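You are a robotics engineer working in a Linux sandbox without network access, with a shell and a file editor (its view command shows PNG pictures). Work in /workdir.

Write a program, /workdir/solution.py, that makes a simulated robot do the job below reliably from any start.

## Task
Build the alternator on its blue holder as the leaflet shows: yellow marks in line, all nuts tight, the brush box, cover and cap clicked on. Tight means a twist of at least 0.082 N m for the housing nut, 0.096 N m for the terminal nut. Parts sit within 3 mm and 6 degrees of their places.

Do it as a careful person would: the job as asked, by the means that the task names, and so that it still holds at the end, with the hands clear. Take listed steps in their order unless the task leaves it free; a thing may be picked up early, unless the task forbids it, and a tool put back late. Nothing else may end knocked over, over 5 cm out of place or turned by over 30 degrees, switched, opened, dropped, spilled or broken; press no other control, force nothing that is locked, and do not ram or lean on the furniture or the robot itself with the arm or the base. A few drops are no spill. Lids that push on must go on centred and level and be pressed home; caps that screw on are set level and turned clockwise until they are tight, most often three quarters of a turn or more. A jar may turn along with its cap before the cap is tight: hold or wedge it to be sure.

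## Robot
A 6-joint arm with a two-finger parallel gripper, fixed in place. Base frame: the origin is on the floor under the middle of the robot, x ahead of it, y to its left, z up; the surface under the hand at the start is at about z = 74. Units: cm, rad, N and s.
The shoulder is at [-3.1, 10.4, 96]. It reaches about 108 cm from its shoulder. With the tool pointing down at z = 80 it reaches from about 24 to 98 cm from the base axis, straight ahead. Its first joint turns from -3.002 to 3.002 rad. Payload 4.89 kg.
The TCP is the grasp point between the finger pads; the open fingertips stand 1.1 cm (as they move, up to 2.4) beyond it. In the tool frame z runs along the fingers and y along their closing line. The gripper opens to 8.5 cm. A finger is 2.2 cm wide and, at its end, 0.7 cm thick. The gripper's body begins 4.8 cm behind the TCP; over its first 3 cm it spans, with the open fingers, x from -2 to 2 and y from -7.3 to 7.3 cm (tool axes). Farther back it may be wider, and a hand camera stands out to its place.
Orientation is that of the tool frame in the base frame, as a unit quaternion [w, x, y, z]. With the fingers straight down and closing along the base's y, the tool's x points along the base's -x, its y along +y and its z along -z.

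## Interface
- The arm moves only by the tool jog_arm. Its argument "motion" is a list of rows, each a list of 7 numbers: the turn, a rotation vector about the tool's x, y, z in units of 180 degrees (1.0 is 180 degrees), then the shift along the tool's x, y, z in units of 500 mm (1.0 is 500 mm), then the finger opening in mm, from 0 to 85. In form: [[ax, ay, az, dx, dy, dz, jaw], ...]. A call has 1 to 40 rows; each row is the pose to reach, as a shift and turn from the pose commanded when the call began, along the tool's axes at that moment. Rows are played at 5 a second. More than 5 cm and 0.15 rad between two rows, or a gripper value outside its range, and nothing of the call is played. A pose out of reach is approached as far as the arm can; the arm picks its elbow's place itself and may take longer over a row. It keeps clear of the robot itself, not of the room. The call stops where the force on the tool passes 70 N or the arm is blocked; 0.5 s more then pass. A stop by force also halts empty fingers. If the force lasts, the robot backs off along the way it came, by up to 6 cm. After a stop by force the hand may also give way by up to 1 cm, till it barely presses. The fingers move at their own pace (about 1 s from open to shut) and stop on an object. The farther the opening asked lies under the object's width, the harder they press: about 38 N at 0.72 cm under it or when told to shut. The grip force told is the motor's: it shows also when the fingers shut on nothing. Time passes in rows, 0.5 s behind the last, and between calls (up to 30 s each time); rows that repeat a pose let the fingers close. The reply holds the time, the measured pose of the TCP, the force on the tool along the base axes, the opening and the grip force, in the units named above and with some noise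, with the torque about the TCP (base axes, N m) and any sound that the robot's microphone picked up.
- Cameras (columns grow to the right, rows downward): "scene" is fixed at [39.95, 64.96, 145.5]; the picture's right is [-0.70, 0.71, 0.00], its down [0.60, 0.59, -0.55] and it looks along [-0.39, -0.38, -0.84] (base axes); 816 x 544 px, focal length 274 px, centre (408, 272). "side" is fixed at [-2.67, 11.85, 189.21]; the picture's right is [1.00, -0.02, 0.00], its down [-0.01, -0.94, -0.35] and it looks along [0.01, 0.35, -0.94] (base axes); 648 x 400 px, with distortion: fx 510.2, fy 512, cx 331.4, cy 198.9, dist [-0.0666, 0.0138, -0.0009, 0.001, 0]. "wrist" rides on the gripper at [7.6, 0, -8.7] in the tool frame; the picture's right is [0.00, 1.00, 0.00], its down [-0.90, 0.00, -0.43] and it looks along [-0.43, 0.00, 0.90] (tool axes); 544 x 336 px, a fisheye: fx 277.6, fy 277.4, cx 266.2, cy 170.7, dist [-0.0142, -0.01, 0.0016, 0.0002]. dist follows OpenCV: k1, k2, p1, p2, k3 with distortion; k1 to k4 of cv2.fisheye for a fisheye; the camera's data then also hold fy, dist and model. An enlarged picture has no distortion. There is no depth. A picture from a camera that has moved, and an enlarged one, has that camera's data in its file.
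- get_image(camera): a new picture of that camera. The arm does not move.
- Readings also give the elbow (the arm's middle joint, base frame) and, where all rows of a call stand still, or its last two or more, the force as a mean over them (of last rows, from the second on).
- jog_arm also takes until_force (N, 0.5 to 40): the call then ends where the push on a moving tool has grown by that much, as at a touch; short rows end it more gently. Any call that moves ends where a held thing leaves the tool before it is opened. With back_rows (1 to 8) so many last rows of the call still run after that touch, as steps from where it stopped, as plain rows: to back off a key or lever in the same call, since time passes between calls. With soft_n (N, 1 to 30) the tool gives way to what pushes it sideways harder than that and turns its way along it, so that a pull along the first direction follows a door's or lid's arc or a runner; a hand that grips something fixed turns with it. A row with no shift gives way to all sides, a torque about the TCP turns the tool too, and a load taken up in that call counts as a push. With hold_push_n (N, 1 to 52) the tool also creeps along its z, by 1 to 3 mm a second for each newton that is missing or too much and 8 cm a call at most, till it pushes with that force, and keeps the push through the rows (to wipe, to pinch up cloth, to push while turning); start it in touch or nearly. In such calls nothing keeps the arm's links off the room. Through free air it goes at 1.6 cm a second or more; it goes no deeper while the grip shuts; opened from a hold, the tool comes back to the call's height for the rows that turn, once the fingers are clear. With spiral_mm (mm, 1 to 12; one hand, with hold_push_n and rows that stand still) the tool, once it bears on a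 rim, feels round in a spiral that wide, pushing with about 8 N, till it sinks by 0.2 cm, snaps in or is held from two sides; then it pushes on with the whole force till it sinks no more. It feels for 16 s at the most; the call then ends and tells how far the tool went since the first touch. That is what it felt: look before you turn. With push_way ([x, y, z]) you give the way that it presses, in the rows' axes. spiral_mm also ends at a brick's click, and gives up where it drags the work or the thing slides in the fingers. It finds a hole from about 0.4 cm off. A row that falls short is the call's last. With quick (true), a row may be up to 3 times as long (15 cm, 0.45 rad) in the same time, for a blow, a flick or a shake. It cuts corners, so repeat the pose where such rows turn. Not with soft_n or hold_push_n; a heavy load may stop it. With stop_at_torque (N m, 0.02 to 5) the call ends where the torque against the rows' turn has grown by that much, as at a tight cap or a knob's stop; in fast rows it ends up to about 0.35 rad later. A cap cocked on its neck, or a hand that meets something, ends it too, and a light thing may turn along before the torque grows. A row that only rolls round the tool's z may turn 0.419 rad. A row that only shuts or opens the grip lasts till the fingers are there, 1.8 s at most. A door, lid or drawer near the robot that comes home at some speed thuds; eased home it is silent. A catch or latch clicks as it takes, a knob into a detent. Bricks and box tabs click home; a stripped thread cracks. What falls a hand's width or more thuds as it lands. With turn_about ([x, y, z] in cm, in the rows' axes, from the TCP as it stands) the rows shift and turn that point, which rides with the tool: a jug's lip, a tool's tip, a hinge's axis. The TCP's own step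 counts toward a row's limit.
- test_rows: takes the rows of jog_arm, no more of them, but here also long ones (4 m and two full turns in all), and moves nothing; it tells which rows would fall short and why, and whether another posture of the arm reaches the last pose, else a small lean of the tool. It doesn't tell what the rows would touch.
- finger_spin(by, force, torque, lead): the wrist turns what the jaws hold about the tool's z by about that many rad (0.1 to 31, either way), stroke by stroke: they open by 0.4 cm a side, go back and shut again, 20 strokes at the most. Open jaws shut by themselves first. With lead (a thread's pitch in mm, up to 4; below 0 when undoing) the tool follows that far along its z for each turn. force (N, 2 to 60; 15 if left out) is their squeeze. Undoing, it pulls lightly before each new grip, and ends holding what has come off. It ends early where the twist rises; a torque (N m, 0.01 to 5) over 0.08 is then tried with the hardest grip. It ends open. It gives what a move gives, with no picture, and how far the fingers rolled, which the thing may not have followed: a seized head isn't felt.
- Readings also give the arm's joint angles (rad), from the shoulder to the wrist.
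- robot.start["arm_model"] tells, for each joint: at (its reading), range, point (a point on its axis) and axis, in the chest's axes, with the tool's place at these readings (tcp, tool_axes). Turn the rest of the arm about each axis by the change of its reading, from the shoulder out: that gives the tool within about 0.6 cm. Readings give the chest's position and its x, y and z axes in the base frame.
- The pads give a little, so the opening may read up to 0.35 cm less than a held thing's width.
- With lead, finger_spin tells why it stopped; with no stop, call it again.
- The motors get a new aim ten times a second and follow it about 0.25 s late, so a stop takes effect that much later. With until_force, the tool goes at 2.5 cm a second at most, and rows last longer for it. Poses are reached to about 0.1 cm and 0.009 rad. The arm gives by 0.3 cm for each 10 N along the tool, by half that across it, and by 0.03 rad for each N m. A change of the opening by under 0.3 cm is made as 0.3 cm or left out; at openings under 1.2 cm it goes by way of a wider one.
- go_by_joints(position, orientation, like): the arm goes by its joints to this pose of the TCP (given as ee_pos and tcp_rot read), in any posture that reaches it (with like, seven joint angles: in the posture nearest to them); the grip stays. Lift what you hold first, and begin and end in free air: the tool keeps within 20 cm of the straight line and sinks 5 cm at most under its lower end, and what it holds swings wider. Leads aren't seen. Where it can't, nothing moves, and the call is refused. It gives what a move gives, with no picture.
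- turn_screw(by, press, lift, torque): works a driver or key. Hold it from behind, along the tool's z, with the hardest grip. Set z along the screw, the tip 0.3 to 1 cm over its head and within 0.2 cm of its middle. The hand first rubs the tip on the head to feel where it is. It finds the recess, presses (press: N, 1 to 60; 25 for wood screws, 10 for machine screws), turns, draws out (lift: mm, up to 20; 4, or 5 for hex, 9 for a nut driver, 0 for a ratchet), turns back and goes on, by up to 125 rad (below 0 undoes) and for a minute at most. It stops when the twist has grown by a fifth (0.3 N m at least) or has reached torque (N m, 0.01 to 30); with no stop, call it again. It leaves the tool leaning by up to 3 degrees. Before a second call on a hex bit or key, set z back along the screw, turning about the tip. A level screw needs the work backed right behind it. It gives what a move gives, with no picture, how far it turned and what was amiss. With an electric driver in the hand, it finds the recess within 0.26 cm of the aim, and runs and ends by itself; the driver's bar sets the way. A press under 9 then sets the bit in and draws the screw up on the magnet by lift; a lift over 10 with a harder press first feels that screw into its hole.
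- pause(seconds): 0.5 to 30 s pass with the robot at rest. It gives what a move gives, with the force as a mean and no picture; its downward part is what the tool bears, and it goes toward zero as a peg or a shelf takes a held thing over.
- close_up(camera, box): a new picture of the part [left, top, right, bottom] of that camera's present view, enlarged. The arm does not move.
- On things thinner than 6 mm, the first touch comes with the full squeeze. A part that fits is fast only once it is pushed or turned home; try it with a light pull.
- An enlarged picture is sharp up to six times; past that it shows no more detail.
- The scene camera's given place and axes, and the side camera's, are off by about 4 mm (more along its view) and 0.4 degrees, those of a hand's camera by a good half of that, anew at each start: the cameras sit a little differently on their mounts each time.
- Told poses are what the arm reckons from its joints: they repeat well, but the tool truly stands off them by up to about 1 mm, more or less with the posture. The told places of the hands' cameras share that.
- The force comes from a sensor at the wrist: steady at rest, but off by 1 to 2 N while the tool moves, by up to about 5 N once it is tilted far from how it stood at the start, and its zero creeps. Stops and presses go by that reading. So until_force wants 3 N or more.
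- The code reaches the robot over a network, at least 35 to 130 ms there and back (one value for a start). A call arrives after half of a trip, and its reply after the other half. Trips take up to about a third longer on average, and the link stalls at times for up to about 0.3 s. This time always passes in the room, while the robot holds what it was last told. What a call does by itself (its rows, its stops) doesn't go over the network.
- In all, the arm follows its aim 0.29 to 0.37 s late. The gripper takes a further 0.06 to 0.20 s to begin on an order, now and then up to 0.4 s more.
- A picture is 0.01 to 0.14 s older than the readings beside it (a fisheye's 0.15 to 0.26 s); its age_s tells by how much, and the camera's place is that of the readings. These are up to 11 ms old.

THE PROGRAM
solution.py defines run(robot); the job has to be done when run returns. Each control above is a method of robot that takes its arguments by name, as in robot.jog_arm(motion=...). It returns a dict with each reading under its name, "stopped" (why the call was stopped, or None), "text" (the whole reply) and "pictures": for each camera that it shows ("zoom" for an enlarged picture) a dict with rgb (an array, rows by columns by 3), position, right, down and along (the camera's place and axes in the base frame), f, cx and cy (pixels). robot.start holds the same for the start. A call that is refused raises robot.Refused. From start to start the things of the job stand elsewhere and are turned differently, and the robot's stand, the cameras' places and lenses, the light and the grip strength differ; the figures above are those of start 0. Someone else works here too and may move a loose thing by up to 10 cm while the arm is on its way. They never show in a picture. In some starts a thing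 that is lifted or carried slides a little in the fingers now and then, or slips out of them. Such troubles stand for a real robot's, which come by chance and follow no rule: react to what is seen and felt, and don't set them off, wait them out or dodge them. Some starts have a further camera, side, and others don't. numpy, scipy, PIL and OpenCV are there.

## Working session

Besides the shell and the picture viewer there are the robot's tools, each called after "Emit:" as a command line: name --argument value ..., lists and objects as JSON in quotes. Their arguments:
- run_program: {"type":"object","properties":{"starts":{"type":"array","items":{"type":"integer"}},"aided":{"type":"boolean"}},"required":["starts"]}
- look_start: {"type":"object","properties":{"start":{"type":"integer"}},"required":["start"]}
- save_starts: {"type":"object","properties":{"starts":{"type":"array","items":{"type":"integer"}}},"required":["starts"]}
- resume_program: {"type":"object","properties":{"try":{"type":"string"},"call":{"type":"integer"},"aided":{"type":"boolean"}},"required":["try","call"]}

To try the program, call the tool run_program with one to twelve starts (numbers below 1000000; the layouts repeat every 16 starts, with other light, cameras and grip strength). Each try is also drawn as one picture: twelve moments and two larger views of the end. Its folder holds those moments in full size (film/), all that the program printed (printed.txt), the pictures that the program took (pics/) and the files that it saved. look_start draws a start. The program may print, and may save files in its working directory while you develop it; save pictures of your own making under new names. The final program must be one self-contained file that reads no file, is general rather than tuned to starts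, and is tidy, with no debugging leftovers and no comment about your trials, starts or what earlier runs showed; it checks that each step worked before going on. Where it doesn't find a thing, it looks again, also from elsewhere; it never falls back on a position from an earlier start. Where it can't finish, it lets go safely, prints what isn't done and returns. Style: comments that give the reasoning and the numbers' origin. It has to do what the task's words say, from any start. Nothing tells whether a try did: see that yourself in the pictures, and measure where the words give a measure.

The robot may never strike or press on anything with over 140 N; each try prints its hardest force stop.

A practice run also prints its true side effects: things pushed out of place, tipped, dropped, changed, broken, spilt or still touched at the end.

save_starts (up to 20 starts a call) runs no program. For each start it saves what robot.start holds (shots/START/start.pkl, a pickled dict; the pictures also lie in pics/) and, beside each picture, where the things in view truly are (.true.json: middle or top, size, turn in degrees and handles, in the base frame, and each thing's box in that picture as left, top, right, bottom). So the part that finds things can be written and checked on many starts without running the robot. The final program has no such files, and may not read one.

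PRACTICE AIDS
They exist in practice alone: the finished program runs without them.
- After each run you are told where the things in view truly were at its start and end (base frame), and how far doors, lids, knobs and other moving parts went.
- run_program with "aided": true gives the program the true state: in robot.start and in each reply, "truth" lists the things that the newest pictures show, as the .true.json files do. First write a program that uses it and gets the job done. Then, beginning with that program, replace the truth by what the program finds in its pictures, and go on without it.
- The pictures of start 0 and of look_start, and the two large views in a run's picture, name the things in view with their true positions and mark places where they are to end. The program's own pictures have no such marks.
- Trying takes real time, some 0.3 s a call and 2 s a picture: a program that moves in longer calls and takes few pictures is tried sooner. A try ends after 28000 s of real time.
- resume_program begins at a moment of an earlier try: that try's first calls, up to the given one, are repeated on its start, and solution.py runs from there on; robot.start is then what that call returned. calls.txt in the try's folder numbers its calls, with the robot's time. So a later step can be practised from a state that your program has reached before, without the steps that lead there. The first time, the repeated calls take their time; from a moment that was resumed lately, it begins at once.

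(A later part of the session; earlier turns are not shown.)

```bash
cd /workdir; wc -l src/*.py dev/*.py; cat src/a_head.py src/d_arm.py
```

```text
    87 src/a_head.py
   231 src/b_shapes.py
   208 src/c_vision.py
   213 src/c_wmap.py
   292 src/d_arm.py
    91 src/e_part.py
   191 src/f_scout.py
   198 src/g_hand.py
   245 src/h_job.py
    78 dev/dbg.py
    34 dev/e1.py
    85 dev/fit0.py
    10 dev/js.py
    65 dev/meas.py
    22 dev/off.py
    23 dev/r1.py
    18 dev/sheet.py
    46 dev/survey_tail.py
    13 dev/tr.py
     9 dev/truth.py
    35 dev/x1.py
    66 dev/xlib.py
  2260 total
"""Builds the small alternator on its blue holder, in the leaflet's order.

Units are cm, rad and N.  Each part has a frame of its own: the origin lies on its axis at the
height of its foot, and once it is built in, its yellow mark points along -y and the holder's
thick pin stands on +x.  All sizes were measured on enlarged pictures of the parts.
"""
import contextlib
import functools
import itertools
import math

import cv2
import numpy as np
from scipy.spatial.distance import cdist
from scipy.spatial.transform import Rotation

PI = math.pi
UP = np.array([0.0, 0.0, 1.0])


def wrap(angle):
    return (angle + PI) % (2 * PI) - PI


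def turn(vector):
    return Rotation.from_rotvec(vector).as_matrix()


def rotvec(matrix):
    return Rotation.from_matrix(matrix).as_rotvec()


def heading(angle):
    return np.array([math.cos(angle), math.sin(angle), 0.0])


def norm(vector):
    return float(np.linalg.norm(vector))


class Pose:
    """A frame: its origin p and its axes, the columns of R."""

    def __init__(self, p=(0, 0, 0), R=None):
        self.p = np.array(p, float)
        self.R = np.eye(3) if R is None else np.array(R, float)

    @staticmethod
    def level(p, yaw=0.0):
        return Pose(p, turn(yaw * UP))

    def __matmul__(self, other):
        return Pose(self.p + self.R @ other.p, self.R @ other.R)

    def inverse(self):
        return Pose(-self.R.T @ self.p, self.R.T)

    def out(self, points):
        """Points of this frame, in the outer one."""
        return np.asarray(points, float) @ self.R.T + self.p

    def into(self, points):
        return (np.asarray(points, float) - self.p) @ self.R

    def shifted(self, by):
        return Pose(self.p + by, self.R)

    def raised(self, by):
        return self.shifted(by * UP)

    @property
    def yaw(self):
        return math.atan2(self.R[1, 0] - self.R[0, 1], self.R[0, 0] + self.R[1, 1])

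    @property
    def tilt(self):
        return math.acos(min(1.0, max(-1.0, self.R[2, 2])))


class Trouble(Exception):
    """A step did not work out, but may be tried again."""


class GiveUp(Exception):
    """The job cannot go on."""


# ------------------------------------------------------------------------------------------
# The arm: paths, guarded moves and the fingers
# ------------------------------------------------------------------------------------------

WIDE_OPEN = 8.5
ROW_SHIFT, ROW_TURN = 4.5, 0.14     # a little under the 5 cm and 0.15 rad that a row may take
ROLL_LIMIT = 2.85                   # the last joint ends at 3.05 rad
HARD_GRIP = 0.8                     # this far under a thing's width the fingers press with all of 38 N
# The joints move in steps, so the readings scatter this much round the commanded pose.
SCATTER = np.diag([0.035, 0.035, 0.035, 0.0025, 0.0025, 0.004]) ** 2


def hand_pose(p, yaw):
    """Fingers straight down.  The camera looks along heading(yaw); they close across it."""
    return Pose(p, turn(yaw * UP) @ np.diag([-1.0, 1.0, -1.0]))


def hand_yaw(pose):
    return Pose(R=pose.R * [-1, 1, -1]).yaw


@functools.lru_cache(maxsize=None)
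def hand_points(opening, step=0.7):
    """Points all over fingers, knuckles, palm, wrist and camera, in the tool frame."""
    tip, half = tip_reach(opening), opening / 2

    def steps(a, b):
        return np.linspace(a, b, 1 + math.ceil(abs(b - a) / step))

    def frame(x0, x1, y0, y1, z):
        return ([(x, y, z) for x in steps(x0, x1) for y in (y0, y1, -y0, -y1)]
                + [(x, side * y, z) for x in (x0, x1) for y in steps(y0, y1) for side in (-1, 1)])

    # Cuts through a finger, from its root to its tip: z, half its width, its inner and outer y.
    cuts = np.array([(-9.5, 2.0, 0.0, 5.5), (-6.2, 2.0, 0.0, 6.3 + half / 4), (tip - 4.6, 2.0, half, half + 3.1),
                     (tip - 4.0, 2.0, half, half + 2.6), (tip - 3.4, 1.4, half, half + 2.0),
                     (tip - 2.2, 1.1, half, half + 1.0), (tip, 1.1, half, half + 0.8)])
    points = []
    for z in np.r_[steps(-9.5, tip), cuts[:, 0]]:
        wide, inner, outer = (np.interp(z, cuts[:, 0], cuts[:, k]) for k in (1, 2, 3))
        points += frame(-wide, wide, inner, outer, z)
    for z, r in ((-6.5, 3.8), (-9.0, 4.0), (-12.0, 4.6), (-16.0, 5.0), (-20.0, 5.5), (-25.0, 6.5)):
        points += [r * heading(a / r) + z * UP for a in steps(0, 2 * PI * r)]
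    for z in (-7.3, -10.0):
        points += frame(5.5, 11.0, 0.0, 2.6, z)
    return np.unique(np.round(points, 2), axis=0)


def beside(points, columns):
    """The columns (x, y, radius, top) near the points, and each point's distance from their walls."""
    low, high, reach = points[:, :2].min(0), points[:, :2].max(0), columns[:, 2:3] + 2.0
    near = ((columns[:, :2] > low - reach) & (columns[:, :2] < high + reach)).all(1)
    columns = columns[near & (columns[:, 3] > points[:, 2].min() - 2.0)]
    return columns, cdist(points[:, :2], columns[:, :2]) - columns[:, 2]


def gap(points, columns):
    """How near the points come to any of the columns, up to 2 cm."""
    columns, aside = beside(points, columns)
    return float(np.maximum(aside, points[:, 2:] - columns[:, 3]).min(initial=2.0))


def lift_needed(points, columns):
    """How far the points must rise to pass the columns by 2 cm."""
    columns, aside = beside(points, columns)
    return float((columns[:, 3] + 2.0 - points[:, 2:])[aside < 2.0].max(initial=0.0))


class Arm:
    def __init__(self, robot):
        self.robot = robot
        self.read(robot.start)
        self.aim, self.doubt = self.tool, SCATTER       # the commanded pose, and its covariance
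        self.jaw = WIDE_OPEN                            # the opening asked for
        self.shoulder = np.array(robot.start["chest position"]) + robot.start["arm_model"]["point"][0]

    def read(self, reply):
        w, x, y, z = reply["tcp_rot"]
        self.tool = Pose(reply["ee_pos"], Rotation.from_quat([x, y, z, w]).as_matrix())
        self.opening = reply["grip_width"]
        self.force = np.array(reply.get("mean force", reply["ft_force"]), float)
        self.torque = np.array(reply["wrist_torque"], float)
        self.stopped = reply["stopped"] or ""
        self.heard = str(reply.get("heard", ""))
        self.short = any(key.startswith("out of reach") for key in reply)

    # From the arm model: the wrist's centre lies 24.2 cm behind the TCP, 13.33 cm beside the
    # arm's plane and 9.97 cm from the forearm's end; the two long links make 81.7 cm.

    def _wrist(self, p, way):
        """For fingers at p that point along `way`: the tool's x at no roll, and the arm's stretch."""
        wrist = p - 24.2 * way - self.shoulder
        first = math.atan2(wrist[1], wrist[0]) - math.asin(min(1.0, 13.33 / norm(wrist[:2])))
        across = heading(first + PI / 2)
        link = np.cross(across, way)
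        link /= norm(link)
        return link, norm(wrist + 9.97 * link - 13.33 * across)

    def roll(self, pose):
        """The last joint's angle at that pose."""
        link, _ = self._wrist(pose.p, pose.R[:, 2])
        return math.atan2(np.cross(link, pose.R[:, 0]) @ pose.R[:, 2], link @ pose.R[:, 0])

    def rolled(self, p, roll, way=-UP):
        x = turn(roll * way) @ self._wrist(np.asarray(p, float), way)[0]
        return Pose(p, np.array([x, np.cross(way, x), way]).T)

    def spare_reach(self, pose):
        return 80.5 - self._wrist(pose.p, pose.R[:, 2])[1]

    def reaches(self, pose):
        return self.spare_reach(pose) > 0 and abs(self.roll(pose)) < ROLL_LIMIT

    def polar(self, p):
        x, y, _ = p - self.shoulder
        return math.hypot(x, y), math.atan2(y, x)

    def _rows(self, poses, jaws):
        back = self.aim.inverse()
        steps = [back @ pose for pose in poses]
        return [[*map(float, rotvec(step.R) / PI), *map(float, step.p / 50), 10.0 * float(jaw)]
                for step, jaw in zip(steps, jaws)]

    def _track(self, aim):
        """Rows count from the commanded pose, which is not told: a Kalman filter follows it."""
        swing = np.eye(6)
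        swing[:3, 3:] = np.cross(np.eye(3), aim.p - self.aim.p).T
        self.aim, self.doubt = aim, swing @ self.doubt @ swing.T + 0.03 * SCATTER
        if norm(self.force[:2]) < 2.5 and self.force[2] < 3.0:      # nothing bends the arm
            gain = self.doubt @ np.linalg.inv(self.doubt + SCATTER)
            step = gain @ np.r_[self.tool.p - aim.p, rotvec(self.tool.R @ aim.R.T)]
            self.aim = Pose(aim.p + step[:3], turn(step[3:]) @ aim.R)
            self.doubt = self.doubt - gain @ self.doubt

    def _lose_track(self):
        """After the robot has steered by itself.  It gives by 0.03 cm for each newton."""
        self.aim, self.doubt = self.tool.shifted(-0.03 * max(self.force[2], 0) * UP), 25 * SCATTER

    def _send(self, poses, jaws, **how):
        self.read(self.robot.jog_arm(motion=self._rows(poses, jaws), **how))
        way = poses[-1].p - self.aim.p
        if "on the row's line" in self.stopped and norm(way) > 0.01:
            self._track(Pose(self.aim.p + way * ((self.tool.p - self.aim.p) @ way) / (way @ way), poses[-1].R))
        elif self.stopped or self.short or "hold_push_n" in how:
            self._lose_track()
        else:
            self._track(poses[-1])
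        return not (self.stopped or self.short)

    def play(self, poses, **how):
        """Plays poses as rows.  Tells whether all were played."""
        while poses:
            poses = self.line(self.aim, poses[0], 4.95, 0.149) + poses[1:]
            if not self._send(poses[:40], [self.jaw] * 40, **how):
                return False
            poses = poses[40:]
        return True

    @staticmethod
    def line(start, goal, shift=ROW_SHIFT, angle=ROW_TURN):
        way, spin = goal.p - start.p, rotvec(goal.R @ start.R.T)
        n = max(1, math.ceil(norm(way) / shift), math.ceil(norm(spin) / angle))
        return [Pose(start.p + way * k / n, turn(spin * k / n) @ start.R) for k in range(1, n + 1)]

    def move(self, goal, shift=ROW_SHIFT):
        """Straight through free air."""
        self.follow(self.line(self.aim, goal, shift))

    def feel(self, goal, force=5.0, shift=0.25):
        """Straight to the goal or to a touch.  Tells whether it got there."""
        return self.play(self.line(self.aim, goal, shift, 0.05), until_force=force)

    def press(self, force, rows=6, **how):
        self.play([self.aim] * rows, hold_push_n=force, **how)

    def rest(self, seconds=0.5):
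        self.read(self.robot.pause(seconds=seconds))

    def fingers(self, opening):
        self.jaw = min(WIDE_OPEN, max(0.0, opening))
        self.play([self.aim] * 2)

    @staticmethod
    def rolls(start, angle, step=0.41):
        """Rows that only roll, and so may turn by 0.419 rad each.  Clockwise from above is positive."""
        n = max(1, math.ceil(abs(angle) / step))
        return [start @ Pose.level((0, 0, 0), angle * k / n) for k in range(1, n + 1)]

    def stroke(self, angle, step, **how):
        """Rolls with the fingers shut.  Tells whether it went all the way."""
        return self._send(self.rolls(self.aim, angle, step), [self.jaw] * 40, **how)

    def regrip(self, p, angle, wide, tight):
        """Opens, goes to p, rolls by that angle and shuts again."""
        start = Pose(p, self.rolled(p, self.roll(self.aim)).R)
        rolls = self.rolls(start, angle)
        self.jaw = tight
        # The arm follows 0.3 s late: one row at rest lets it arrive before the fingers do.
        return self._send([self.aim, start] + rolls + [rolls[-1]] * 2, [wide] * (len(rolls) + 3) + [tight])

    def route(self, goal, columns, points, near, far):
        """A path round the base, between the radii near and far, that rises just enough to clear the columns."""
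        ends = []
        for pose in (self.aim, goal):
            r, bearing = self.polar(pose.p)
            ends.append(np.r_[r, bearing, self.roll(pose), turn(-bearing * UP) @ pose.R[:, 2]])
        out = [np.r_[np.clip(end[0], near, far), end[1:]] for end in ends]
        track = [ends[0]]
        for a, b in zip([ends[0]] + out, out + [ends[1]]):
            change = np.abs(b - a)
            n = math.ceil(max(math.hypot(change[0], change[1] * max(a[0], b[0])) / 3.2,
                              (abs(b[1] - a[1] - b[2] + a[2]) + norm(change[3:])) / 0.125) - 1e-6)
            track += [a + (b - a) * k / n for k in range(1, n + 1)]
        poses = []
        for r, bearing, roll, *way in track:
            p = (self.shoulder + r * heading(bearing)) * [1, 1, 0] + min(self.aim.p[2], goal.p[2]) * UP
            pose = self.rolled(p, roll, turn(bearing * UP) @ way / norm(way))
            poses.append(pose.raised(lift_needed(pose.out(points), columns)))
        need = np.array([self.aim.p[2]] + [pose.p[2] for pose in poses] + [goal.p[2]])
        # One hump; each height is taken a step early and left a step late, as the arm cuts corners.
        need = np.maximum(np.maximum(need[:-2], need[2:]), need[1:-1])
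        heights = np.minimum(np.maximum.accumulate(need), np.maximum.accumulate(need[::-1])[::-1])
        path, last = [], self.aim
        for pose, z in zip(poses, heights):
            pose = pose.raised(z - pose.p[2])
            path += self.line(last, pose, 4.8, 0.145)
            last = pose
        return path + self.line(last, goal, 3.0)

    def passable(self, path):
        """The stretch is reckoned here; whether the robot is in its own way, only the robot knows."""
        if min(map(self.spare_reach, path)) < -0.3:
            return False
        if all(r > 52 and abs(bearing) < 2.4 for r, bearing in (self.polar(pose.p) for pose in path)):
            return True
        sample = path[::-math.ceil(len(path) / 40)][::-1]
        return "would fall short" not in self.robot.test_rows(motion=self._rows(sample, [self.jaw] * 40))["text"]

    def plan(self, goal, columns, load=np.zeros((0, 3)), then=()):
        """A path to the goal from which the poses `then` can be reached too, or None."""
        points = np.vstack([hand_points(round(self.jaw, 1), 1.5), hand_points(round(self.opening, 1), 1.5), load])
        for near, far in ((0, 200), (45, 200), (55, 200), (50, 68)):
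            path = self.route(goal, columns, points, near, far)
            if self.passable(path + list(then)):
                return path + [goal]
        return None

    def follow(self, path):
        if path is None:
            raise Trouble("there is no way for the arm")
        if not self.play(path):
            raise Trouble(f"the arm did not get through: {self.stopped or 'out of reach'}")


class Eye:
    """The wrist camera."""

    def __init__(self, robot, arm):
        self.robot, self.arm = robot, arm
        picture = robot.start["pictures"]["wrist"]
        self.lens = {key: picture[key] for key in ("f", "fy", "cx", "cy", "dist")}
        self.size = np.array(picture["rgb"].shape[1::-1])
        self.mount = arm.tool.inverse() @ camera_pose(picture)
        self.fix = Pose()

    def look(self, point, radius):
        """An enlarged picture of all that lies within `radius` of a point."""
        q = (self.arm.tool @ self.mount).into(point)
        off = math.atan2(norm(q[:2]), q[2])
        bent = off * (1 + sum(k * off ** (2 * n + 2) for n, k in enumerate(self.lens["dist"])))
        middle = bent * q[:2] / max(norm(q[:2]), 1e-9) * [self.lens["f"], self.lens["fy"]]
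        middle = np.clip(middle + [self.lens["cx"], self.lens["cy"]], 10, self.size - 10)
        # Past six times, an enlargement shows nothing more.
        half = max(self.lens["f"] * math.atan(radius / norm(q)), self.size[0] / 12)
        half = np.minimum(half, np.minimum(middle, self.size - middle))
        return self.enlarge([*(middle - half), *(middle + half)])

    def enlarge(self, box):
        picture = self.robot.close_up(camera="wrist", box=[int(round(v)) for v in box])["pictures"]["zoom"]
        return View(picture, self.arm.tool, self.arm.opening, self.fix)

    def look_around(self):
        """Two overlapping pictures of the upper two thirds of the view, which the fingers leave free."""
        width, height = self.size
        return [self.enlarge([width * left, 0, width * (left + 0.48), height * 0.68]) for left in (0.08, 0.43)]

    def takes_in(self, hand, points):
        """Which points `look_around` would show well from that pose of the hand."""
        x, y, z = (hand @ self.mount).into(points).T
        return (np.abs(x) < 0.72 * z) & (y > -0.58 * z) & (y < 0.08 * z)
```

```bash
cd /workdir; cat src/e_part.py src/g_hand.py
```

```text
# ------------------------------------------------------------------------------------------
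# The parts: where the fingers take them and where they belong
# ------------------------------------------------------------------------------------------

def every(step, first=0.0):
    return first + np.arange(round(2 * PI / step)) * step


class Grip:
    """Where the fingers take a part: its width there, their tips' height, and the hand's yaws."""

    def __init__(self, width, tips, yaws=(0.0,), at=(0, 0), spare=1.2):
        self.width, self.tips, self.yaws, self.at, self.spare = width, tips, yaws, at, spare

    def hand(self, yaw, lean=0.0):
        """The hand in the part's frame.  It leans about the closing line, so the pads stay flat on the part."""
        tips = hand_pose((*self.at, self.tips + 0.4 * abs(math.sin(lean))), yaw) @ Pose(R=turn([0, lean, 0]))
        # When leaning, the tips' low corner comes 0.4 cm from the part's middle, or it would miss a flat part.
        return tips @ Pose((0.7 * np.sign(lean), 0, -tip_reach(self.width)))


TERMINAL_WAY = math.atan2(TERMINAL[1], TERMINAL[0])
SQUARE = every(PI / 2)                      # between the four studs
PAST_TERMINAL = every(PI, TERMINAL_WAY)     # the hand's narrow side towards the terminal stud

# The first grip is the one to build with; the others serve to fetch a part from an awkward place.
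GRIPS = {
    "drive end housing": [Grip(4.5, 0.65, SQUARE, spare=1.0), Grip(0.56, 7.0, every(PI / 6), STUDS[0]),
                          Grip(0.56, 7.0, every(PI / 6), STUDS[2])],
    "large bearing": [Grip(3.5, 0.45)],
    "stator": [Grip(1.25, 1.9, every(PI), (0, 4.36), spare=1.4)],        # too wide to span: its wall
    "rotor": [Grip(1.2, 9.9, spare=2.0)],
    "small bearing": [Grip(2.8, 0.2)],
    "sleeve": [Grip(3.3, 0.2)],
    "slip ring housing": [Grip(2.9, 3.7, PAST_TERMINAL), Grip(0.57, 6.5, every(PI / 12), TERMINAL, spare=1.6)],
    "housing nut": [Grip(1.19, 0.25, [PI / 2], spare=1.0), Grip(1.19, 0.65, [PI / 2], spare=0.8)],
    "regulator": [Grip(1.39, 0.25)],
    "rectifier": [Grip(1.68, 1.2, every(PI / 6), TERMINAL)],
    "brush box": [Grip(3.7, 1.0, every(PI), (0, -0.71)),
                  Grip(2.28, 0.4, np.add.outer(every(PI, PI / 2), [-0.4, -0.2, 0, 0.2, 0.4]).ravel(), spare=1.0)],
    "cover": [Grip(3.37, 3.55, PAST_TERMINAL), Grip(3.37, 3.55, every(PI / 12))],
    "bush": [Grip(2.08, 1.65)],
    "terminal nut": [Grip(1.41, 0.2, [PI / 2], spare=1.0)],
    "cap": [Grip(1.49, 0.4)],
}


# Where each part belongs: the height of its foot over the holder's, its place, how it may be
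# turned (for round parts: the hand's yaw), and from how high above it is lowered.
SEATS = {
    "drive end housing": (3.55, (0, 0), [0.0], 3.0),
    "large bearing": (4.05, (0, 0), SQUARE, 2.0),
    "stator": (5.55, (0, 0), SQUARE, 8.5),
    "rotor": (1.05, (0, 0), SQUARE, 9.0),
    "small bearing": (10.5, (0, 0), SQUARE, 5.0),
    "sleeve": (10.55, (0, 0), SQUARE, 5.0),
    "slip ring housing": (8.47, (0, 0), [0.0], 7.0),
    "housing nut": (12.02, None, None, 3.0),
    "regulator": (12.03, REGULATOR_AT, every(PI), 1.8),
    "rectifier": (12.03, (0, 0), [0.0], 8.2),
    "brush box": (13.1, (0, 0), [0.0], 2.6),
    "cover": (12.03, (0, 0), [0.0], 4.2),
    "bush": (13.9, TERMINAL, PAST_TERMINAL, 6.2),
    "terminal nut": (16.2, TERMINAL, None, 4.0),
    "cap": (17.2, TERMINAL, PAST_TERMINAL, 3.0),
}


class Part:
    def __init__(self, name, pose=None):
        self.name, self.pose = name, pose
        self.shape = SHAPES[name]
        self.built = False
        points = self.shape.points
        self.middle = (points.min(0) + points.max(0)) / 2
        self.size = float(np.linalg.norm(points - self.middle, axis=1).max())
        self.height = max(top for *_, top in self.shape.bulk)

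    def columns(self):
        return self.shape.columns(self.pose)

    def footprint(self, margin):
        """Circles round it.  The taller it is, the farther its image spreads in slanting views."""
        columns = self.columns()
        return np.c_[columns[:, :2], columns[:, 2] + margin + 0.15 * np.minimum(columns[:, 3] - self.pose.p[2], 5)]

    def alike(self):
        """All the poses in which it stands just the same."""
        return [self.pose @ Pose.level((0, 0, 0), a) for a in every(self.shape.period or PI / 12)]


# ------------------------------------------------------------------------------------------
# Handling: taking a part, carrying it and setting it down
# ------------------------------------------------------------------------------------------

class Gone(Trouble):
    """The part is not where it was."""


class Choice:
    """One way to take a part."""

    def __init__(self, pose, grip, in_part, lean):
        self.pose, self.grip, self.in_part, self.lean = pose, grip, in_part, lean
        self.hand = pose @ in_part
        self.wide = round(grip.width + grip.spare, 1)


class Handler(Scout):
    def __init__(self, robot):
        super().__init__(robot)
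        self.grip = self.in_camera = self.held_support = None

    def look_at(self, part, pose, margin):
        return self.eye.look(pose.out(part.middle), part.size + margin)

    def finished(self):
        """The room that the alternator will take up."""
        return np.vstack([SHAPES[name].columns(self.holder.pose.raised(SEATS[name][0]))
                          for name in ("drive end housing", "slip ring housing", "cover")])

    def choices(self, part, seats=None, columns=None):
        """The ways to take a part, best first.  With seats: only those, from above, that can build it in."""
        arm, found = self.arm, []
        columns = self.columns(but=part) if columns is None else columns
        loose = np.vstack([self.others] + [other.columns() for other in self.standing(part) if not other.built])
        grips, leans = GRIPS[part.name], (0.0, 0.2, -0.2, 0.4, -0.4, 0.6, -0.6, 0.85, -0.85)
        for grip in grips[:1] if seats else grips:
            # Of the part itself, its studs may be in the way; and knuckles and camera must clear the bench.
            own = part.shape.columns(Pose())
            own = own[(own[:, 3] > grip.tips + 3) & (np.linalg.norm(own[:, :2] - grip.at, axis=1) > 1)]
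            for yaw, lean in itertools.product(grip.yaws, leans[:1] if seats else leans):
                in_part, points = grip.hand(yaw, lean), hand_points(round(grip.width + grip.spare, 1))
                if gap(in_part.out(points), own) < 0.4 or in_part.out(points[points[:, 2] < -2])[:, 2].min() < 1.5:
                    continue
                if seats and not any(arm.reaches(seat @ in_part) and gap((seat @ in_part).out(points), loose) > 0.5
                                     for seat in seats):
                    continue
                for pose in part.alike():
                    choice = Choice(pose, grip, in_part, lean)
                    hand = choice.hand
                    # With its wrist nearer than 33 cm, the arm comes close to the robot's body.
                    cramped = max(0.0, 33 - arm.polar(hand.out([0, 0, -24.2]))[0])
                    if arm.reaches(hand) and arm.reaches(hand.raised(8)) and cramped < 4:
                        room = min(gap(hand.out(points), columns), 1.3)
                        if room > (0.45 if seats else 0.1):
                            rolling = abs(arm.roll(hand) - arm.roll(arm.tool))
                            found.append((room - 0.1 * rolling - 1.2 * abs(lean) - 0.2 * cramped, choice))
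        return [choice for _, choice in sorted(found, key=lambda entry: -entry[0])]

    def choose(self, part, seats):
        """The best way that the arm can get to, with the pose from which the hand feels its way in."""
        for choice in self.choices(part, seats)[:4 if seats else 12]:
            stage = self.drawn_back(choice.hand.raised(1.5), choice.wide)
            self.arm.jaw = choice.wide
            path = self.plan(stage, then=[choice.hand])
            if path:
                return choice, path
        return None, None

    def inspect(self, part, hand):
        """Measures a loose part closely, with the hand turned as it will be to take it."""
        arm = self.arm
        arm.jaw = WIDE_OPEN
        # Seen from nearly straight above, an error in height does not shift the part.
        distance = 3.5 + 1.2 * part.size + part.height - part.middle[2]
        turned = arm.rolled(hand.p, math.copysign(2.7, arm.roll(hand)), hand.R[:, 2])
        goals = [self.drawn_back(Pose(part.pose.out(part.middle), R) @ Pose((-aside, 0, -distance)))
                 for R in (hand.R, turned.R) for aside in (6.5 - 0.5 * part.size, 1.0, -2.0)]
        near = sorted(goals, key=lambda goal: norm(goal.p - hand.p) > distance + 12)
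        if not self.go_to_any(near):
            raise GiveUp(f"the arm cannot get to the {part.name}")
        arm.rest()
        view = self.look_at(part, part.pose, 1.5)
        score, pose = find(part.shape, view, part.pose.p * [1, 1, 0] + self.bench * UP, 1.5)
        note("look", part, pose, view, score)  #D
        if score < 0.5:
            raise Gone(f"the {part.name} is not where it was")
        part.pose = pose

    def take(self, part, seats=None):
        """Takes a part up.  Tells whether there was a way to."""
        arm = self.arm
        for _ in range(2):
            choice, _ = self.choose(part, seats)
            if not choice:
                return False
            self.inspect(part, choice.hand)
            choice, path = self.choose(part, seats)
            if not choice:
                return False
            if abs(arm.roll(choice.hand) - arm.roll(arm.tool)) < 0.6 or not seats:
                break
        grip, hand, stage = choice.grip, choice.hand, path[-1]
        arm.follow(path)
        if not (arm.feel(hand.raised(1.5), 6.0, 0.5) if choice.lean else True) or not arm.feel(hand, 6.0, 0.45):
            arm.move(stage, 1.0)
            raise Trouble(f"the fingers touched something at the {part.name}")
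        arm.fingers(grip.width - HARD_GRIP)
        say("gripped", part.name, arm.opening, arm.force, arm.tool.p - hand.p, "lean", choice.lean)  #D
        # The pads give a little; on nothing, the fingers would shut by all that was asked.
        if not -0.4 < arm.opening - grip.width < 0.25 + abs(choice.lean):
            arm.fingers(max(choice.wide, arm.opening + 0.6))
            arm.move(stage, 1.5)
            raise Trouble(f"the fingers did not get the {part.name}")
        view = self.look_at(part, choice.pose, 0.6)
        pose = fit(part.shape, choice.pose, [view], (0.04, 0.2, 0.04, 0.005, 0.005, 0.05), axes=arm.tool.R)
        note("grip", part, pose, view, support(part.shape, pose, view), arm.tool.inverse() @ choice.pose, arm.tool.inverse() @ pose)  #D
        self.held, self.grip = part, grip
        self.note_hold(pose, view)
        arm.follow(arm.line(arm.aim, hand.raised(1.5), 0.6) + arm.line(hand.raised(1.5), stage, 1.5))
        return True

    def note_hold(self, pose, view):
        self.in_hand, self.in_camera = self.arm.tool.inverse() @ pose, view.camera.inverse() @ pose
        self.held_support = support(self.held.shape, pose, view)

    def check_hand(self):
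        """Looks whether the held part has slid, and measures it anew if so."""
        shape, tool = self.held.shape, self.arm.tool
        view = self.look_at(self.held, tool @ self.in_hand, 1.0)
        pose = old = view.camera @ self.in_camera
        score = support(shape, pose, view)
        if score < 0.85 * self.held_support:
            # Between the pads it can only sink, shift along them and swing; a round grip may also turn.
            for sunk in np.arange(0.0, 1.7, 0.2):
                slid = fit(shape, old.raised(-sunk), [view], (0.08, 0.02, 0.2, 0.005, 0.04, 0.04), axes=tool.R)
                if support(shape, slid, view) > score + 0.03:
                    pose, score = slid, support(shape, slid, view)
        note("hand", self.held, pose, view, score, tool.inverse() @ old, tool.inverse() @ pose)  #D
        if score < 0.6 * self.held_support:
            raise Trouble(f"the {self.held.name} no longer sits as it did in the fingers")
        self.note_hold(pose, view)

    def hand_for(self, seat):
        return seat @ self.in_hand.inverse()

    def depth(self, seat):
        """How far the held part still stands over a seat."""
        return (self.arm.tool @ self.in_hand).p[2] - seat.p[2]

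    def let_go(self, spare=None):
        self.held.pose, self.held = self.arm.tool @ self.in_hand, None
        self.arm.fingers(self.grip.width + (spare or self.grip.spare))

    def withdraw(self):
        """Straight up, clear of everything."""
        self.arm.move(self.drawn_back(self.arm.aim.raised(1.5), self.arm.jaw), 1.5)

    def free_places(self, part):
        """Level poses on the bench within easy reach, with room all round, the nearest first."""
        arm = self.arm
        columns = np.vstack([self.columns(but=part), self.finished()])
        spots = self.spots[[42 < arm.polar(spot)[0] < 80 for spot in self.spots]]
        room = (cdist(spots[:, :2], columns[:, :2]) - columns[:, 2]).min(1) - min(part.size, 6.0)
        here = arm.tool @ self.in_hand
        for k in np.argsort(0.05 * np.linalg.norm(spots - here.p, axis=1) - np.minimum(room, 6.0))[:6]:
            swing = arm.polar(spots[k])[1] - arm.polar(here.p)[1]
            for extra in (0.0, 0.8, -0.8):
                yield Pose.level([*spots[k, :2], self.bench], here.yaw + swing + extra)

    def set_down(self, seats=None):
        """Stands the held part on the bench, if possible so that it can be taken for those seats."""
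        arm, part = self.arm, self.held
        for place in self.free_places(part):
            hand = self.hand_for(place)
            part.pose = place
            if arm.reaches(hand) and (not seats or self.choices(part, seats)) and self.go_to_any([hand.raised(3.0)]):
                arm.rest()
                with contextlib.suppress(Trouble):
                    self.check_hand()
                hand = self.hand_for(place)
                arm.move(hand.raised(1.6), 0.7)
                arm.feel(hand.raised(-0.5), 4.0, 0.2)
                say("set down", part.name, place.p, self.depth(place))  #D
                if self.depth(place) < 1.0:
                    self.let_go()
                    part.pose = Pose.level([*part.pose.p[:2], self.bench], part.pose.yaw)
                    return self.withdraw()
                arm.move(hand.raised(4.0), 1.0)
        raise GiveUp(f"there is no place to set the {part.name} down")

    def shift(self, part, seats):
        """Brings a part from an awkward place to a free one."""
        if not self.take(part):
            raise GiveUp(f"the fingers cannot get at the {part.name}")
        self.set_down(seats)
```

```bash
cd /workdir; cat src/h_job.py; cat dev/r1.py dev/dbg.py dev/b.sh
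```

```text
# ------------------------------------------------------------------------------------------
# The job
# ------------------------------------------------------------------------------------------

SEATED = 0.22           # of the 3 mm that a part may be off
PITCH = 0.125
FLAT = PI / 3           # from one flat of a nut to the next
STUD_TIP = Shape(0.06, 0).ring(0.2, 0.0).wall(0.283, -1.2, -0.2).solid(0.283, -1.5, -0.1)
STUD_TOP, TERMINAL_TOP = 13.4, 18.47
SNUG, TIGHT = 0.05, 0.17    # N m.  The sensor errs by 0.02, so tight is taken well over the 0.096 asked


class Builder(Handler):
    def __init__(self, robot):
        super().__init__(robot)
        self.stack = None       # the frame in which the seats lie

    def part(self, name):
        """The loose part of that name that is nearest to the hand."""
        loose = [part for part in self.parts if part.name == name and not part.built]
        return min(loose, key=lambda part: norm(part.pose.p - self.arm.tool.p) if part.pose else math.inf)

    def seats(self, name, at=None):
        height, place, yaws, _ = SEATS[name]
        at = place if at is None else at
        if yaws is None:
            # A nut is set on with the hand as far back as it may roll, for a long first stroke.
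            p = self.stack.out([*at, height])
            return [Pose.level(p, hand_yaw(self.arm.rolled(p, self.sweep(at)[0])) - PI / 2)]
        return [self.stack @ Pose.level((*at, height), yaw) for yaw in yaws]

    def sweep(self, at):
        """How far the hand may roll either way at a nut."""
        way = TERMINAL - at
        if not 0.1 < norm(way) < 4.0:
            return -2.65, 2.65
        # Beside the terminal stud, only the hand's narrow side clears it, and by 30 degrees at most.
        p, yaw = self.stack.out([*at, 15.0]), self.stack.yaw + math.atan2(way[1], way[0])
        middle = min((self.arm.roll(hand_pose(p, yaw + flip)) for flip in (0, PI)), key=abs)
        return middle - FLAT / 2, middle + FLAT / 2

    def make_room(self):
        """Moves the parts aside that stand where the alternator will, or that it would hem in."""
        finished = self.finished()
        for name in SEATS:
            for part in self.standing():
                if part.name == name != "drive end housing" and norm(part.pose.p - self.holder.pose.p) < 25:
                    seats = self.seats(name, STUDS[0] if name == "housing nut" else None)
                    own = part.columns()
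                    near = (cdist(own[:, :2], finished[:, :2]) - own[:, 2:3] - finished[:, 2]).min()
                    # The hand that puts in the first parts needs 5 cm beside the housing, below the rotor's top.
                    if near < (5.0 if part.height > 8 else 1.0) or not self.choices(
                            part, seats, np.vstack([self.columns(but=part), finished])):
                        say("make room", name, near)  #D
                        self.persist(part, lambda: self.shift(part, seats))

    def persist(self, part, step):
        """Does a step, and after a trouble sorts things out and does it again."""
        for _ in range(6):
            try:
                if not part.pose:
                    self.search_for(part)
                return step()
            except Trouble as trouble:
                print(f"Trying again: {trouble}.")
                self.recover(part, trouble)
        raise GiveUp(f"the {part.name} would not go in")

    def recover(self, part, trouble):
        arm = self.arm
        arm.rest(1.0)
        if self.held and arm.opening > self.grip.width - 0.5:
            arm.move(arm.aim.raised(SEATS[part.name][3] if self.over_stack() else 1.0), 1.0)
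            self.set_down()
        elif self.held:
            self.let_go()
            part.pose = Pose.level([*part.pose.p[:2], self.bench], part.pose.yaw)
            self.withdraw()
            self.search_for(part)
        elif isinstance(trouble, Gone):
            self.search_for(part)
        else:
            self.withdraw()

    def over_stack(self):
        return norm((self.arm.tool.p - self.stack.p)[:2]) < 8

    def bring(self, part, seats):
        """Fetches a part and holds it over the handiest of its like seats."""
        arm, above = self.arm, SEATS[part.name][3]
        if not self.take(part, seats):
            self.shift(part, seats)
            if not self.take(part, seats):
                raise GiveUp(f"the fingers cannot get at the {part.name}")
        loose = np.vstack([self.others] + [other.columns() for other in self.standing() if not other.built])

        def merit(seat):
            hand = self.hand_for(seat)
            return (arm.reaches(hand), min(gap(hand.out(hand_points(round(arm.opening + 1.5, 1))), loose), 1.5)
                    - 0.1 * abs(arm.roll(hand) - arm.roll(arm.tool)))

        seat = max(seats, key=merit)
        self.go(self.hand_for(seat).raised(above + 1.0))
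        arm.rest()
        self.check_hand()
        arm.move(self.hand_for(seat).raised(above), 0.5)
        return seat

    def sight(self, seat, at, height):
        """Shifts a seat by as much as the stud under the held part stands off its place."""
        tip = Pose(self.stack.out([*at, height]))
        view = self.eye.look(tip.p - 0.5 * UP, 1.5)
        seen = fit(STUD_TIP, tip, [view], (0.15, 0.15, 0.01, 0, 0, 0))
        note("stud", type("P", (), dict(name="stud", shape=STUD_TIP)), seen, view, support(STUD_TIP, seen, view), tip, seen)  #D
        if support(STUD_TIP, seen, view) > 0.5 and norm(seen.p - tip.p) < 0.3:
            seat = seat.shifted((seen.p - tip.p) * [1, 1, 0])
        self.arm.move(self.hand_for(seat).raised(height - self.stack.into(seat.p)[2] + 0.5), 0.5)
        return seat

    def lower(self, seat, short=0.0):
        """Lowers the held part until it rests, at most `short` over the seat."""
        arm = self.arm
        arm.feel(self.hand_for(seat).raised(-0.4), 6.0, 0.3)
        st(self, "lowered", seat)  #D
        if self.depth(seat) > short + SEATED:
            arm.press(10.0, spiral_mm=3)
            st(self, "spiral", seat)  #D
            arm.feel(arm.aim.raised(-self.depth(seat) - 0.4), 6.0, 0.3)
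            st(self, "lowered", seat)  #D
        if self.depth(seat) > short + SEATED:
            raise Trouble(f"the {self.held.name} stopped {self.depth(seat):.1f} cm short of its seat")

    def push(self, part, seat, force):
        """Presses on the part's middle with the shut fingers.  Tells how far it then stands over its seat."""
        arm = self.arm
        top = max(z for x, y, _, z in part.shape.bulk if x == y == 0)
        hand = Pose(seat.p + (top + tip_reach(0)) * UP, hand_pose(seat.p, hand_yaw(arm.tool)).R)
        arm.move(hand.raised(2.0), 1.0)
        arm.fingers(0.0)
        arm.feel(hand.raised(-0.4), 4.0, 0.2)
        arm.press(force, 8)
        st(self, "pushed"); say("   over seat", arm.tool.p[2] - hand.p[2], arm.heard)  #D
        heard, over = arm.heard, arm.tool.p[2] - hand.p[2]
        arm.move(hand.raised(2.0), 1.0)
        return heard, over

    def confirm(self, part, seat):
        """Looks from two places whether the part sits where it belongs."""
        arm, views = self.arm, []
        part.pose = seat
        self.withdraw()
        arm.jaw = WIDE_OPEN
        hand = hand_pose(seat.p + (part.height + 4.5 + 1.2 * part.size) * UP, hand_yaw(arm.tool))
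        for back in (3, -5):
            self.go(self.drawn_back(hand.shifted(back * hand.R[:, 0])))
            arm.rest()
            views.append(self.look_at(part, seat, 1.0))
        pose = fit(part.shape, seat, views, (0.1, 0.1, 0.3, 0.02, 0.02, 0.03), (0.3, 0.2, 0.12, 0.07, 0.05, 0.04))
        score = np.mean([support(part.shape, pose, view) for view in views])
        for k, view in enumerate(views): note(f"ver{k}", part, pose, view, support(part.shape, pose, view), quiet=True)  #D
        say("CONFIRM", part.name, self.holder.pose.into(pose.p), "off", pose.p - seat.p, f"tilt {pose.tilt:.3f} yaw {wrap(pose.yaw - seat.yaw):.3f} sup {score:.2f}")  #D
        part.pose, part.built = pose, True
        return pose

    def lay(self, part):
        """A part that goes in by its weight."""
        seat = self.bring(part, self.seats(part.name))
        if part.name in ("rectifier", "bush"):
            seat = self.sight(seat, TERMINAL, TERMINAL_TOP)
        self.lower(seat)
        self.let_go()
        pose = self.confirm(part, seat)
        if part.name == "slip ring housing":
            # It has a millimetre of play on the studs, and carries all that follows.
            self.stack = Pose.level([*pose.p[:2], self.bench], pose.yaw)

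    def sink(self, part):
        """The large bearing: the fingers meet its seat's rim 0.75 cm before it is home."""
        seat = self.bring(part, self.seats(part.name))
        self.lower(seat, 0.75)
        self.let_go(0.6)
        self.push(part, seat, 15.0)
        self.confirm(part, seat)

    def click(self, part):
        """A part that snaps on."""
        arm = self.arm
        seat = self.bring(part, self.seats(part.name))
        if part.name == "cap":
            seat = self.sight(seat, TERMINAL, TERMINAL_TOP)
        self.lower(seat, 0.5)
        arm.press(20.0, 8)
        st(self, "pressed", seat)  #D
        clicked = "snap" in arm.heard
        arm.move(arm.aim.raised(0.03 * arm.force[2]))
        self.let_go(0.8)
        if not clicked:
            self.push(part, seat, 38.0)
        self.confirm(part, seat)

    def twist(self, nut, torque, turns, held=False):
        """Turns a nut, stroke by stroke, until it resists with that torque.  Tells how far it went."""
        arm, grip = self.arm, GRIPS[nut.name][0]
        low, high, floor = nut.thread
        done = 0.0
        while done < 2 * PI * turns:
            if not held:
                back = FLAT * math.floor((arm.roll(arm.aim) - low + 0.05) / FLAT)
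                arm.regrip(nut.pose.p + (grip.tips + tip_reach(grip.width)) * UP, -back, grip.width + 0.8, grip.width - HARD_GRIP)
            start = arm.roll(arm.aim)
            f0, t0, w0 = arm.force.copy(), arm.torque[2], arm.opening  #D
            how = dict(hold_push_n=4.0) if held else dict(stop_at_torque=torque)
            through = arm.stroke(high - start, 0.41, **how)
            angle = arm.roll(arm.tool) - start
            say(f"  stroke {angle:.2f} z {nut.pose.p[2] - floor:.3f} w {w0} {arm.opening} F", f0, arm.force, "T", t0, arm.torque[2], arm.stopped[:40])  #D
            done, held = done + angle, False
            nut.pose = Pose.level([*nut.pose.p[:2], max(floor, nut.pose.p[2] - PITCH * angle / (2 * PI))], hand_yaw(arm.tool) - PI / 2)
            if not through:
                break
        return done

    def start_nut(self, nut, at):
        arm = self.arm
        top = TERMINAL_TOP if nut.name == "terminal nut" else STUD_TOP
        seat = self.sight(self.bring(nut, self.seats(nut.name, at)), at, top)
        # It slips over the stud's point and rests on the thread, 0.65 cm below the tip.
        self.lower(seat, top - 0.6 - SEATS[nut.name][0])
        left = self.depth(seat)
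        nut.thread = (*self.sweep(at), seat.p[2])
        nut.pose, self.held = seat.raised(left), None
        done = self.twist(nut, SNUG, left / PITCH + 2.5, held=True)
        say("run down", nut.name, left, done / 2 / PI)  #D
        arm.fingers(self.grip.width + 0.8)
        self.confirm(nut, Pose(seat.p, nut.pose.R))

    def build(self):
        self.survey()
        self.stack, self.holder.built = self.holder.pose, True
        checkpoint(self, "survey")  #D
        self.make_room()


def run(robot):
    builder = Builder(robot)
    builder.build()
def curve(w, nut, upto, step=0.12, limit=14):
    a = w.arm; grip = GRIPS[nut.name][0]; low, high, floor = nut.thread
    hand = hand_pose([*nut.pose.p[:2], floor + grip.tips + tip_reach(grip.width)], nut.pose.yaw + PI / 2)
    r = a.roll(hand); r -= FLAT * math.floor((r - max(low, -1.0) + 0.05) / FLAT); hand = a.rolled(hand.p, r)
    a.jaw = grip.width + 0.8; w.go(w.drawn_back(hand, a.jaw)); a.feel(hand, 6, 0.45); z = a.torque[2]; a.fingers(grip.width - HARD_GRIP)
    log = [(round(a.roll(a.tool), 2), z, a.torque[2])]
    for k in range(limit):
        if a.roll(a.aim) + step > high + .05: a.regrip(hand.p, -FLAT * math.floor((a.roll(a.aim) - low + step + .05) / FLAT), grip.width + .8, grip.width - HARD_GRIP); log.append("re")
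        a.stroke(step, 0.41); log.append((float(a.torque[2]), a.opening) if a.opening > grip.width + .02 else float(a.torque[2]))
        if a.torque[2] > upto: break
    say("curve", *log, a.force); nut.pose = Pose.level(nut.pose.p, hand_yaw(a.tool) - PI / 2); a.fingers(grip.width + .8); w.withdraw()
def run(robot):
    robot = Spy(robot); w = restore(Builder, robot, STATE); a = w.arm; w.holder.built = True
    sr = B(w, "slip ring housing"); w.stack = Pose.level([*sr.pose.p[:2], w.bench], sr.pose.yaw)
    spots = w.holder.pose.out([(x, y, 0) for x in range(-45, 46, 3) for y in range(-28, 31, 3)]); w.spots = spots[[24 < a.polar(spot)[0] < 104 for spot in spots]]
    views = w.look_over(w.holder.pose.out([(x, y, 0) for x in (25, 35) for y in (0, 10)]), 1.3); w.wood = wood_tint(views, w.spots)
    nuts = []
    for k in (0, 2, 1, 3):
        nut = w.part("housing nut"); w.persist(nut, lambda: w.start_nut(nut, STUDS[k])); nuts.append(nut)
    checkpoint(w, "snug")
    for _ in range(2):
        for nut in nuts: curve(w, nut, 0.17)
    checkpoint(w, "tight")
import pickle, base64, zlib, time
np.set_printoptions(suppress=True, precision=3, linewidth=160)
CALLS = [0]
T = [0.0]
def say(*a):
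    print(f"[{CALLS[0]} {T[0]:.0f}s]", *[round(x, 3) if isinstance(x, float) else x for x in a])
def note(tag, part, pose, view, score, a=None, b=None, quiet=False):
    extra = ""
    if a is not None:
        extra = f"d={b.p - a.p} r={rotvec(b.R @ a.R.T)}"
    if not quiet: say(tag, part.name, pose.p, round(pose.yaw, 3), f"tilt {pose.tilt:.3f} sup {score:.2f}", extra)
    im = view.rgb.copy()
    pts, _, _ = visible_edges(part.shape, pose, view)
    for u in view.project(pts):
        cv2.circle(im, (int(round(u[0] * 8)), int(round(u[1] * 8))), 8, (0, 255, 0), -1, cv2.LINE_AA, 3)
    name = f"v{CALLS[0]:04d}_{tag}_{part.name.replace(' ', '')}"
    cv2.imwrite(name + ".jpg", im[::-1, ::-1, ::-1])
    dump(name, view, pose=(pose.p, pose.R), part=part.name)
def dump(name, view, **kw):
    pickle.dump(dict(jpg=cv2.imencode(".png", view.rgb)[1], f=view.f, centre=view.centre, told=(view.told.p, view.told.R), camera=(view.camera.p, view.camera.R),
                     tool=view.tool and (view.tool.p, view.tool.R), opening=view.opening, **kw), open(name + ".pk", "wb"))
def snap(w, tag, point, radius):
    v = w.eye.look(point, radius); cv2.imwrite(f"v{CALLS[0]:04d}_{tag}.jpg", v.rgb[::-1, ::-1, ::-1]); dump(f"v{CALLS[0]:04d}_{tag}", v); return v
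class Spy:
    def __init__(self, robot):
        self._r, self.start, self.Refused = robot, robot.start, robot.Refused
    def __getattr__(self, name):
        f = getattr(self._r, name)
        def call(**kw):
            r = f(**kw); CALLS[0] += 1; T[0] = r.get("time", T[0]); self.last = r
            with open("trace.pk", "ab") as h: pickle.dump((CALLS[0], name, kw, {k: v for k, v in r.items() if k not in ("pictures", "truth")}), h)
            for line in r["text"].split("\n"):
                if "sound" in line.lower() or "hear" in line.lower(): say("SOUND", line)
            return r
        return call
def flat(o):
    if isinstance(o, Pose): return ("Pose", o.p.tolist(), o.R.tolist())
    if isinstance(o, np.ndarray): return ("arr", o.tolist(), o.shape)
    if isinstance(o, dict): return {k: flat(v) for k, v in o.items()}
    if isinstance(o, (list, tuple)): return [flat(v) for v in o]
    if isinstance(o, np.floating): return float(o)
    return o
def unflat(o):
    if isinstance(o, tuple) and o and o[0] == "Pose": return Pose(o[1], o[2])
    if isinstance(o, tuple) and o and o[0] == "arr": return np.array(o[1]).reshape(o[2])
    if isinstance(o, dict): return {k: unflat(v) for k, v in o.items()}
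    if isinstance(o, list): return [unflat(v) for v in o]
    return o
def checkpoint(w, tag):
    w.arm.rest()
    skip = ("robot", "arm", "eye", "parts", "holder", "held", "shape", "grip")
    own = lambda o: flat({k: v for k, v in vars(o).items() if k not in skip})
    state = dict(w=own(w), arm=own(w.arm), eye=own(w.eye), parts=[own(p) for p in w.parts], calls=CALLS[0], holder=own(w.holder),
                 held=w.parts.index(w.held) if w.held else None, grip=GRIPS[w.held.name].index(w.grip) if w.held else None)
    open(f"state_{CALLS[0]:04d}_{tag.replace(' ', '')}.txt", "w").write(repr(state))
def restore(cls, robot, state):
    state = unflat(state)
    w = cls.__new__(cls); w.__dict__.update(state["w"]); w.robot = robot
    w.arm = Arm.__new__(Arm); w.arm.__dict__.update(state["arm"]); w.arm.robot = robot
    w.eye = Eye.__new__(Eye); w.eye.__dict__.update(state["eye"]); w.eye.robot = robot; w.eye.arm = w.arm
    def make(d):
        p = Part(d["name"]); p.__dict__.update(d); return p
    w.parts = [make(d) for d in state["parts"]]
    w.holder = w.parts.pop(state["holder"]) if isinstance(state["holder"], int) else make(state["holder"])
    w.held = None if state["held"] is None else w.parts[state["held"]]
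    w.grip = w.held and GRIPS[w.held.name][state["grip"]]
    CALLS[0] = state["calls"]; w.arm.read(robot.start)
    return w
def st(w, tag, seat=None):
    a = w.arm
    say(tag, "depth %.3f" % w.depth(seat) if seat and w.held else "", "tips %.3f" % (a.tool.p[2] - tip_reach(a.opening) - w.bench), "F", a.force, "T", a.torque, "w", a.opening, a.stopped[:30], a.heard)
def B(w, name): return next(p for p in w.parts if p.name == name and p.built)
def true_of(robot, name):
    t = robot.get_image(camera="wrist").get("truth")
    t = t["things"] if isinstance(t, dict) else t
    return [(x["centre"], x.get("turn")) for x in t or [] if name in x["name"]]


#!/bin/bash
# dev/b.sh tail.py [state file]
cd /workdir; S=tmp/state.py; if [ -n "$2" ]; then (echo -n "STATE = "; cat $2; echo) > $S; else echo "STATE = None" > $S; fi
dev/mk.sh src/[a-y]_*.py dev/dbg.py $S $1; python3 -m py_compile solution.py
```

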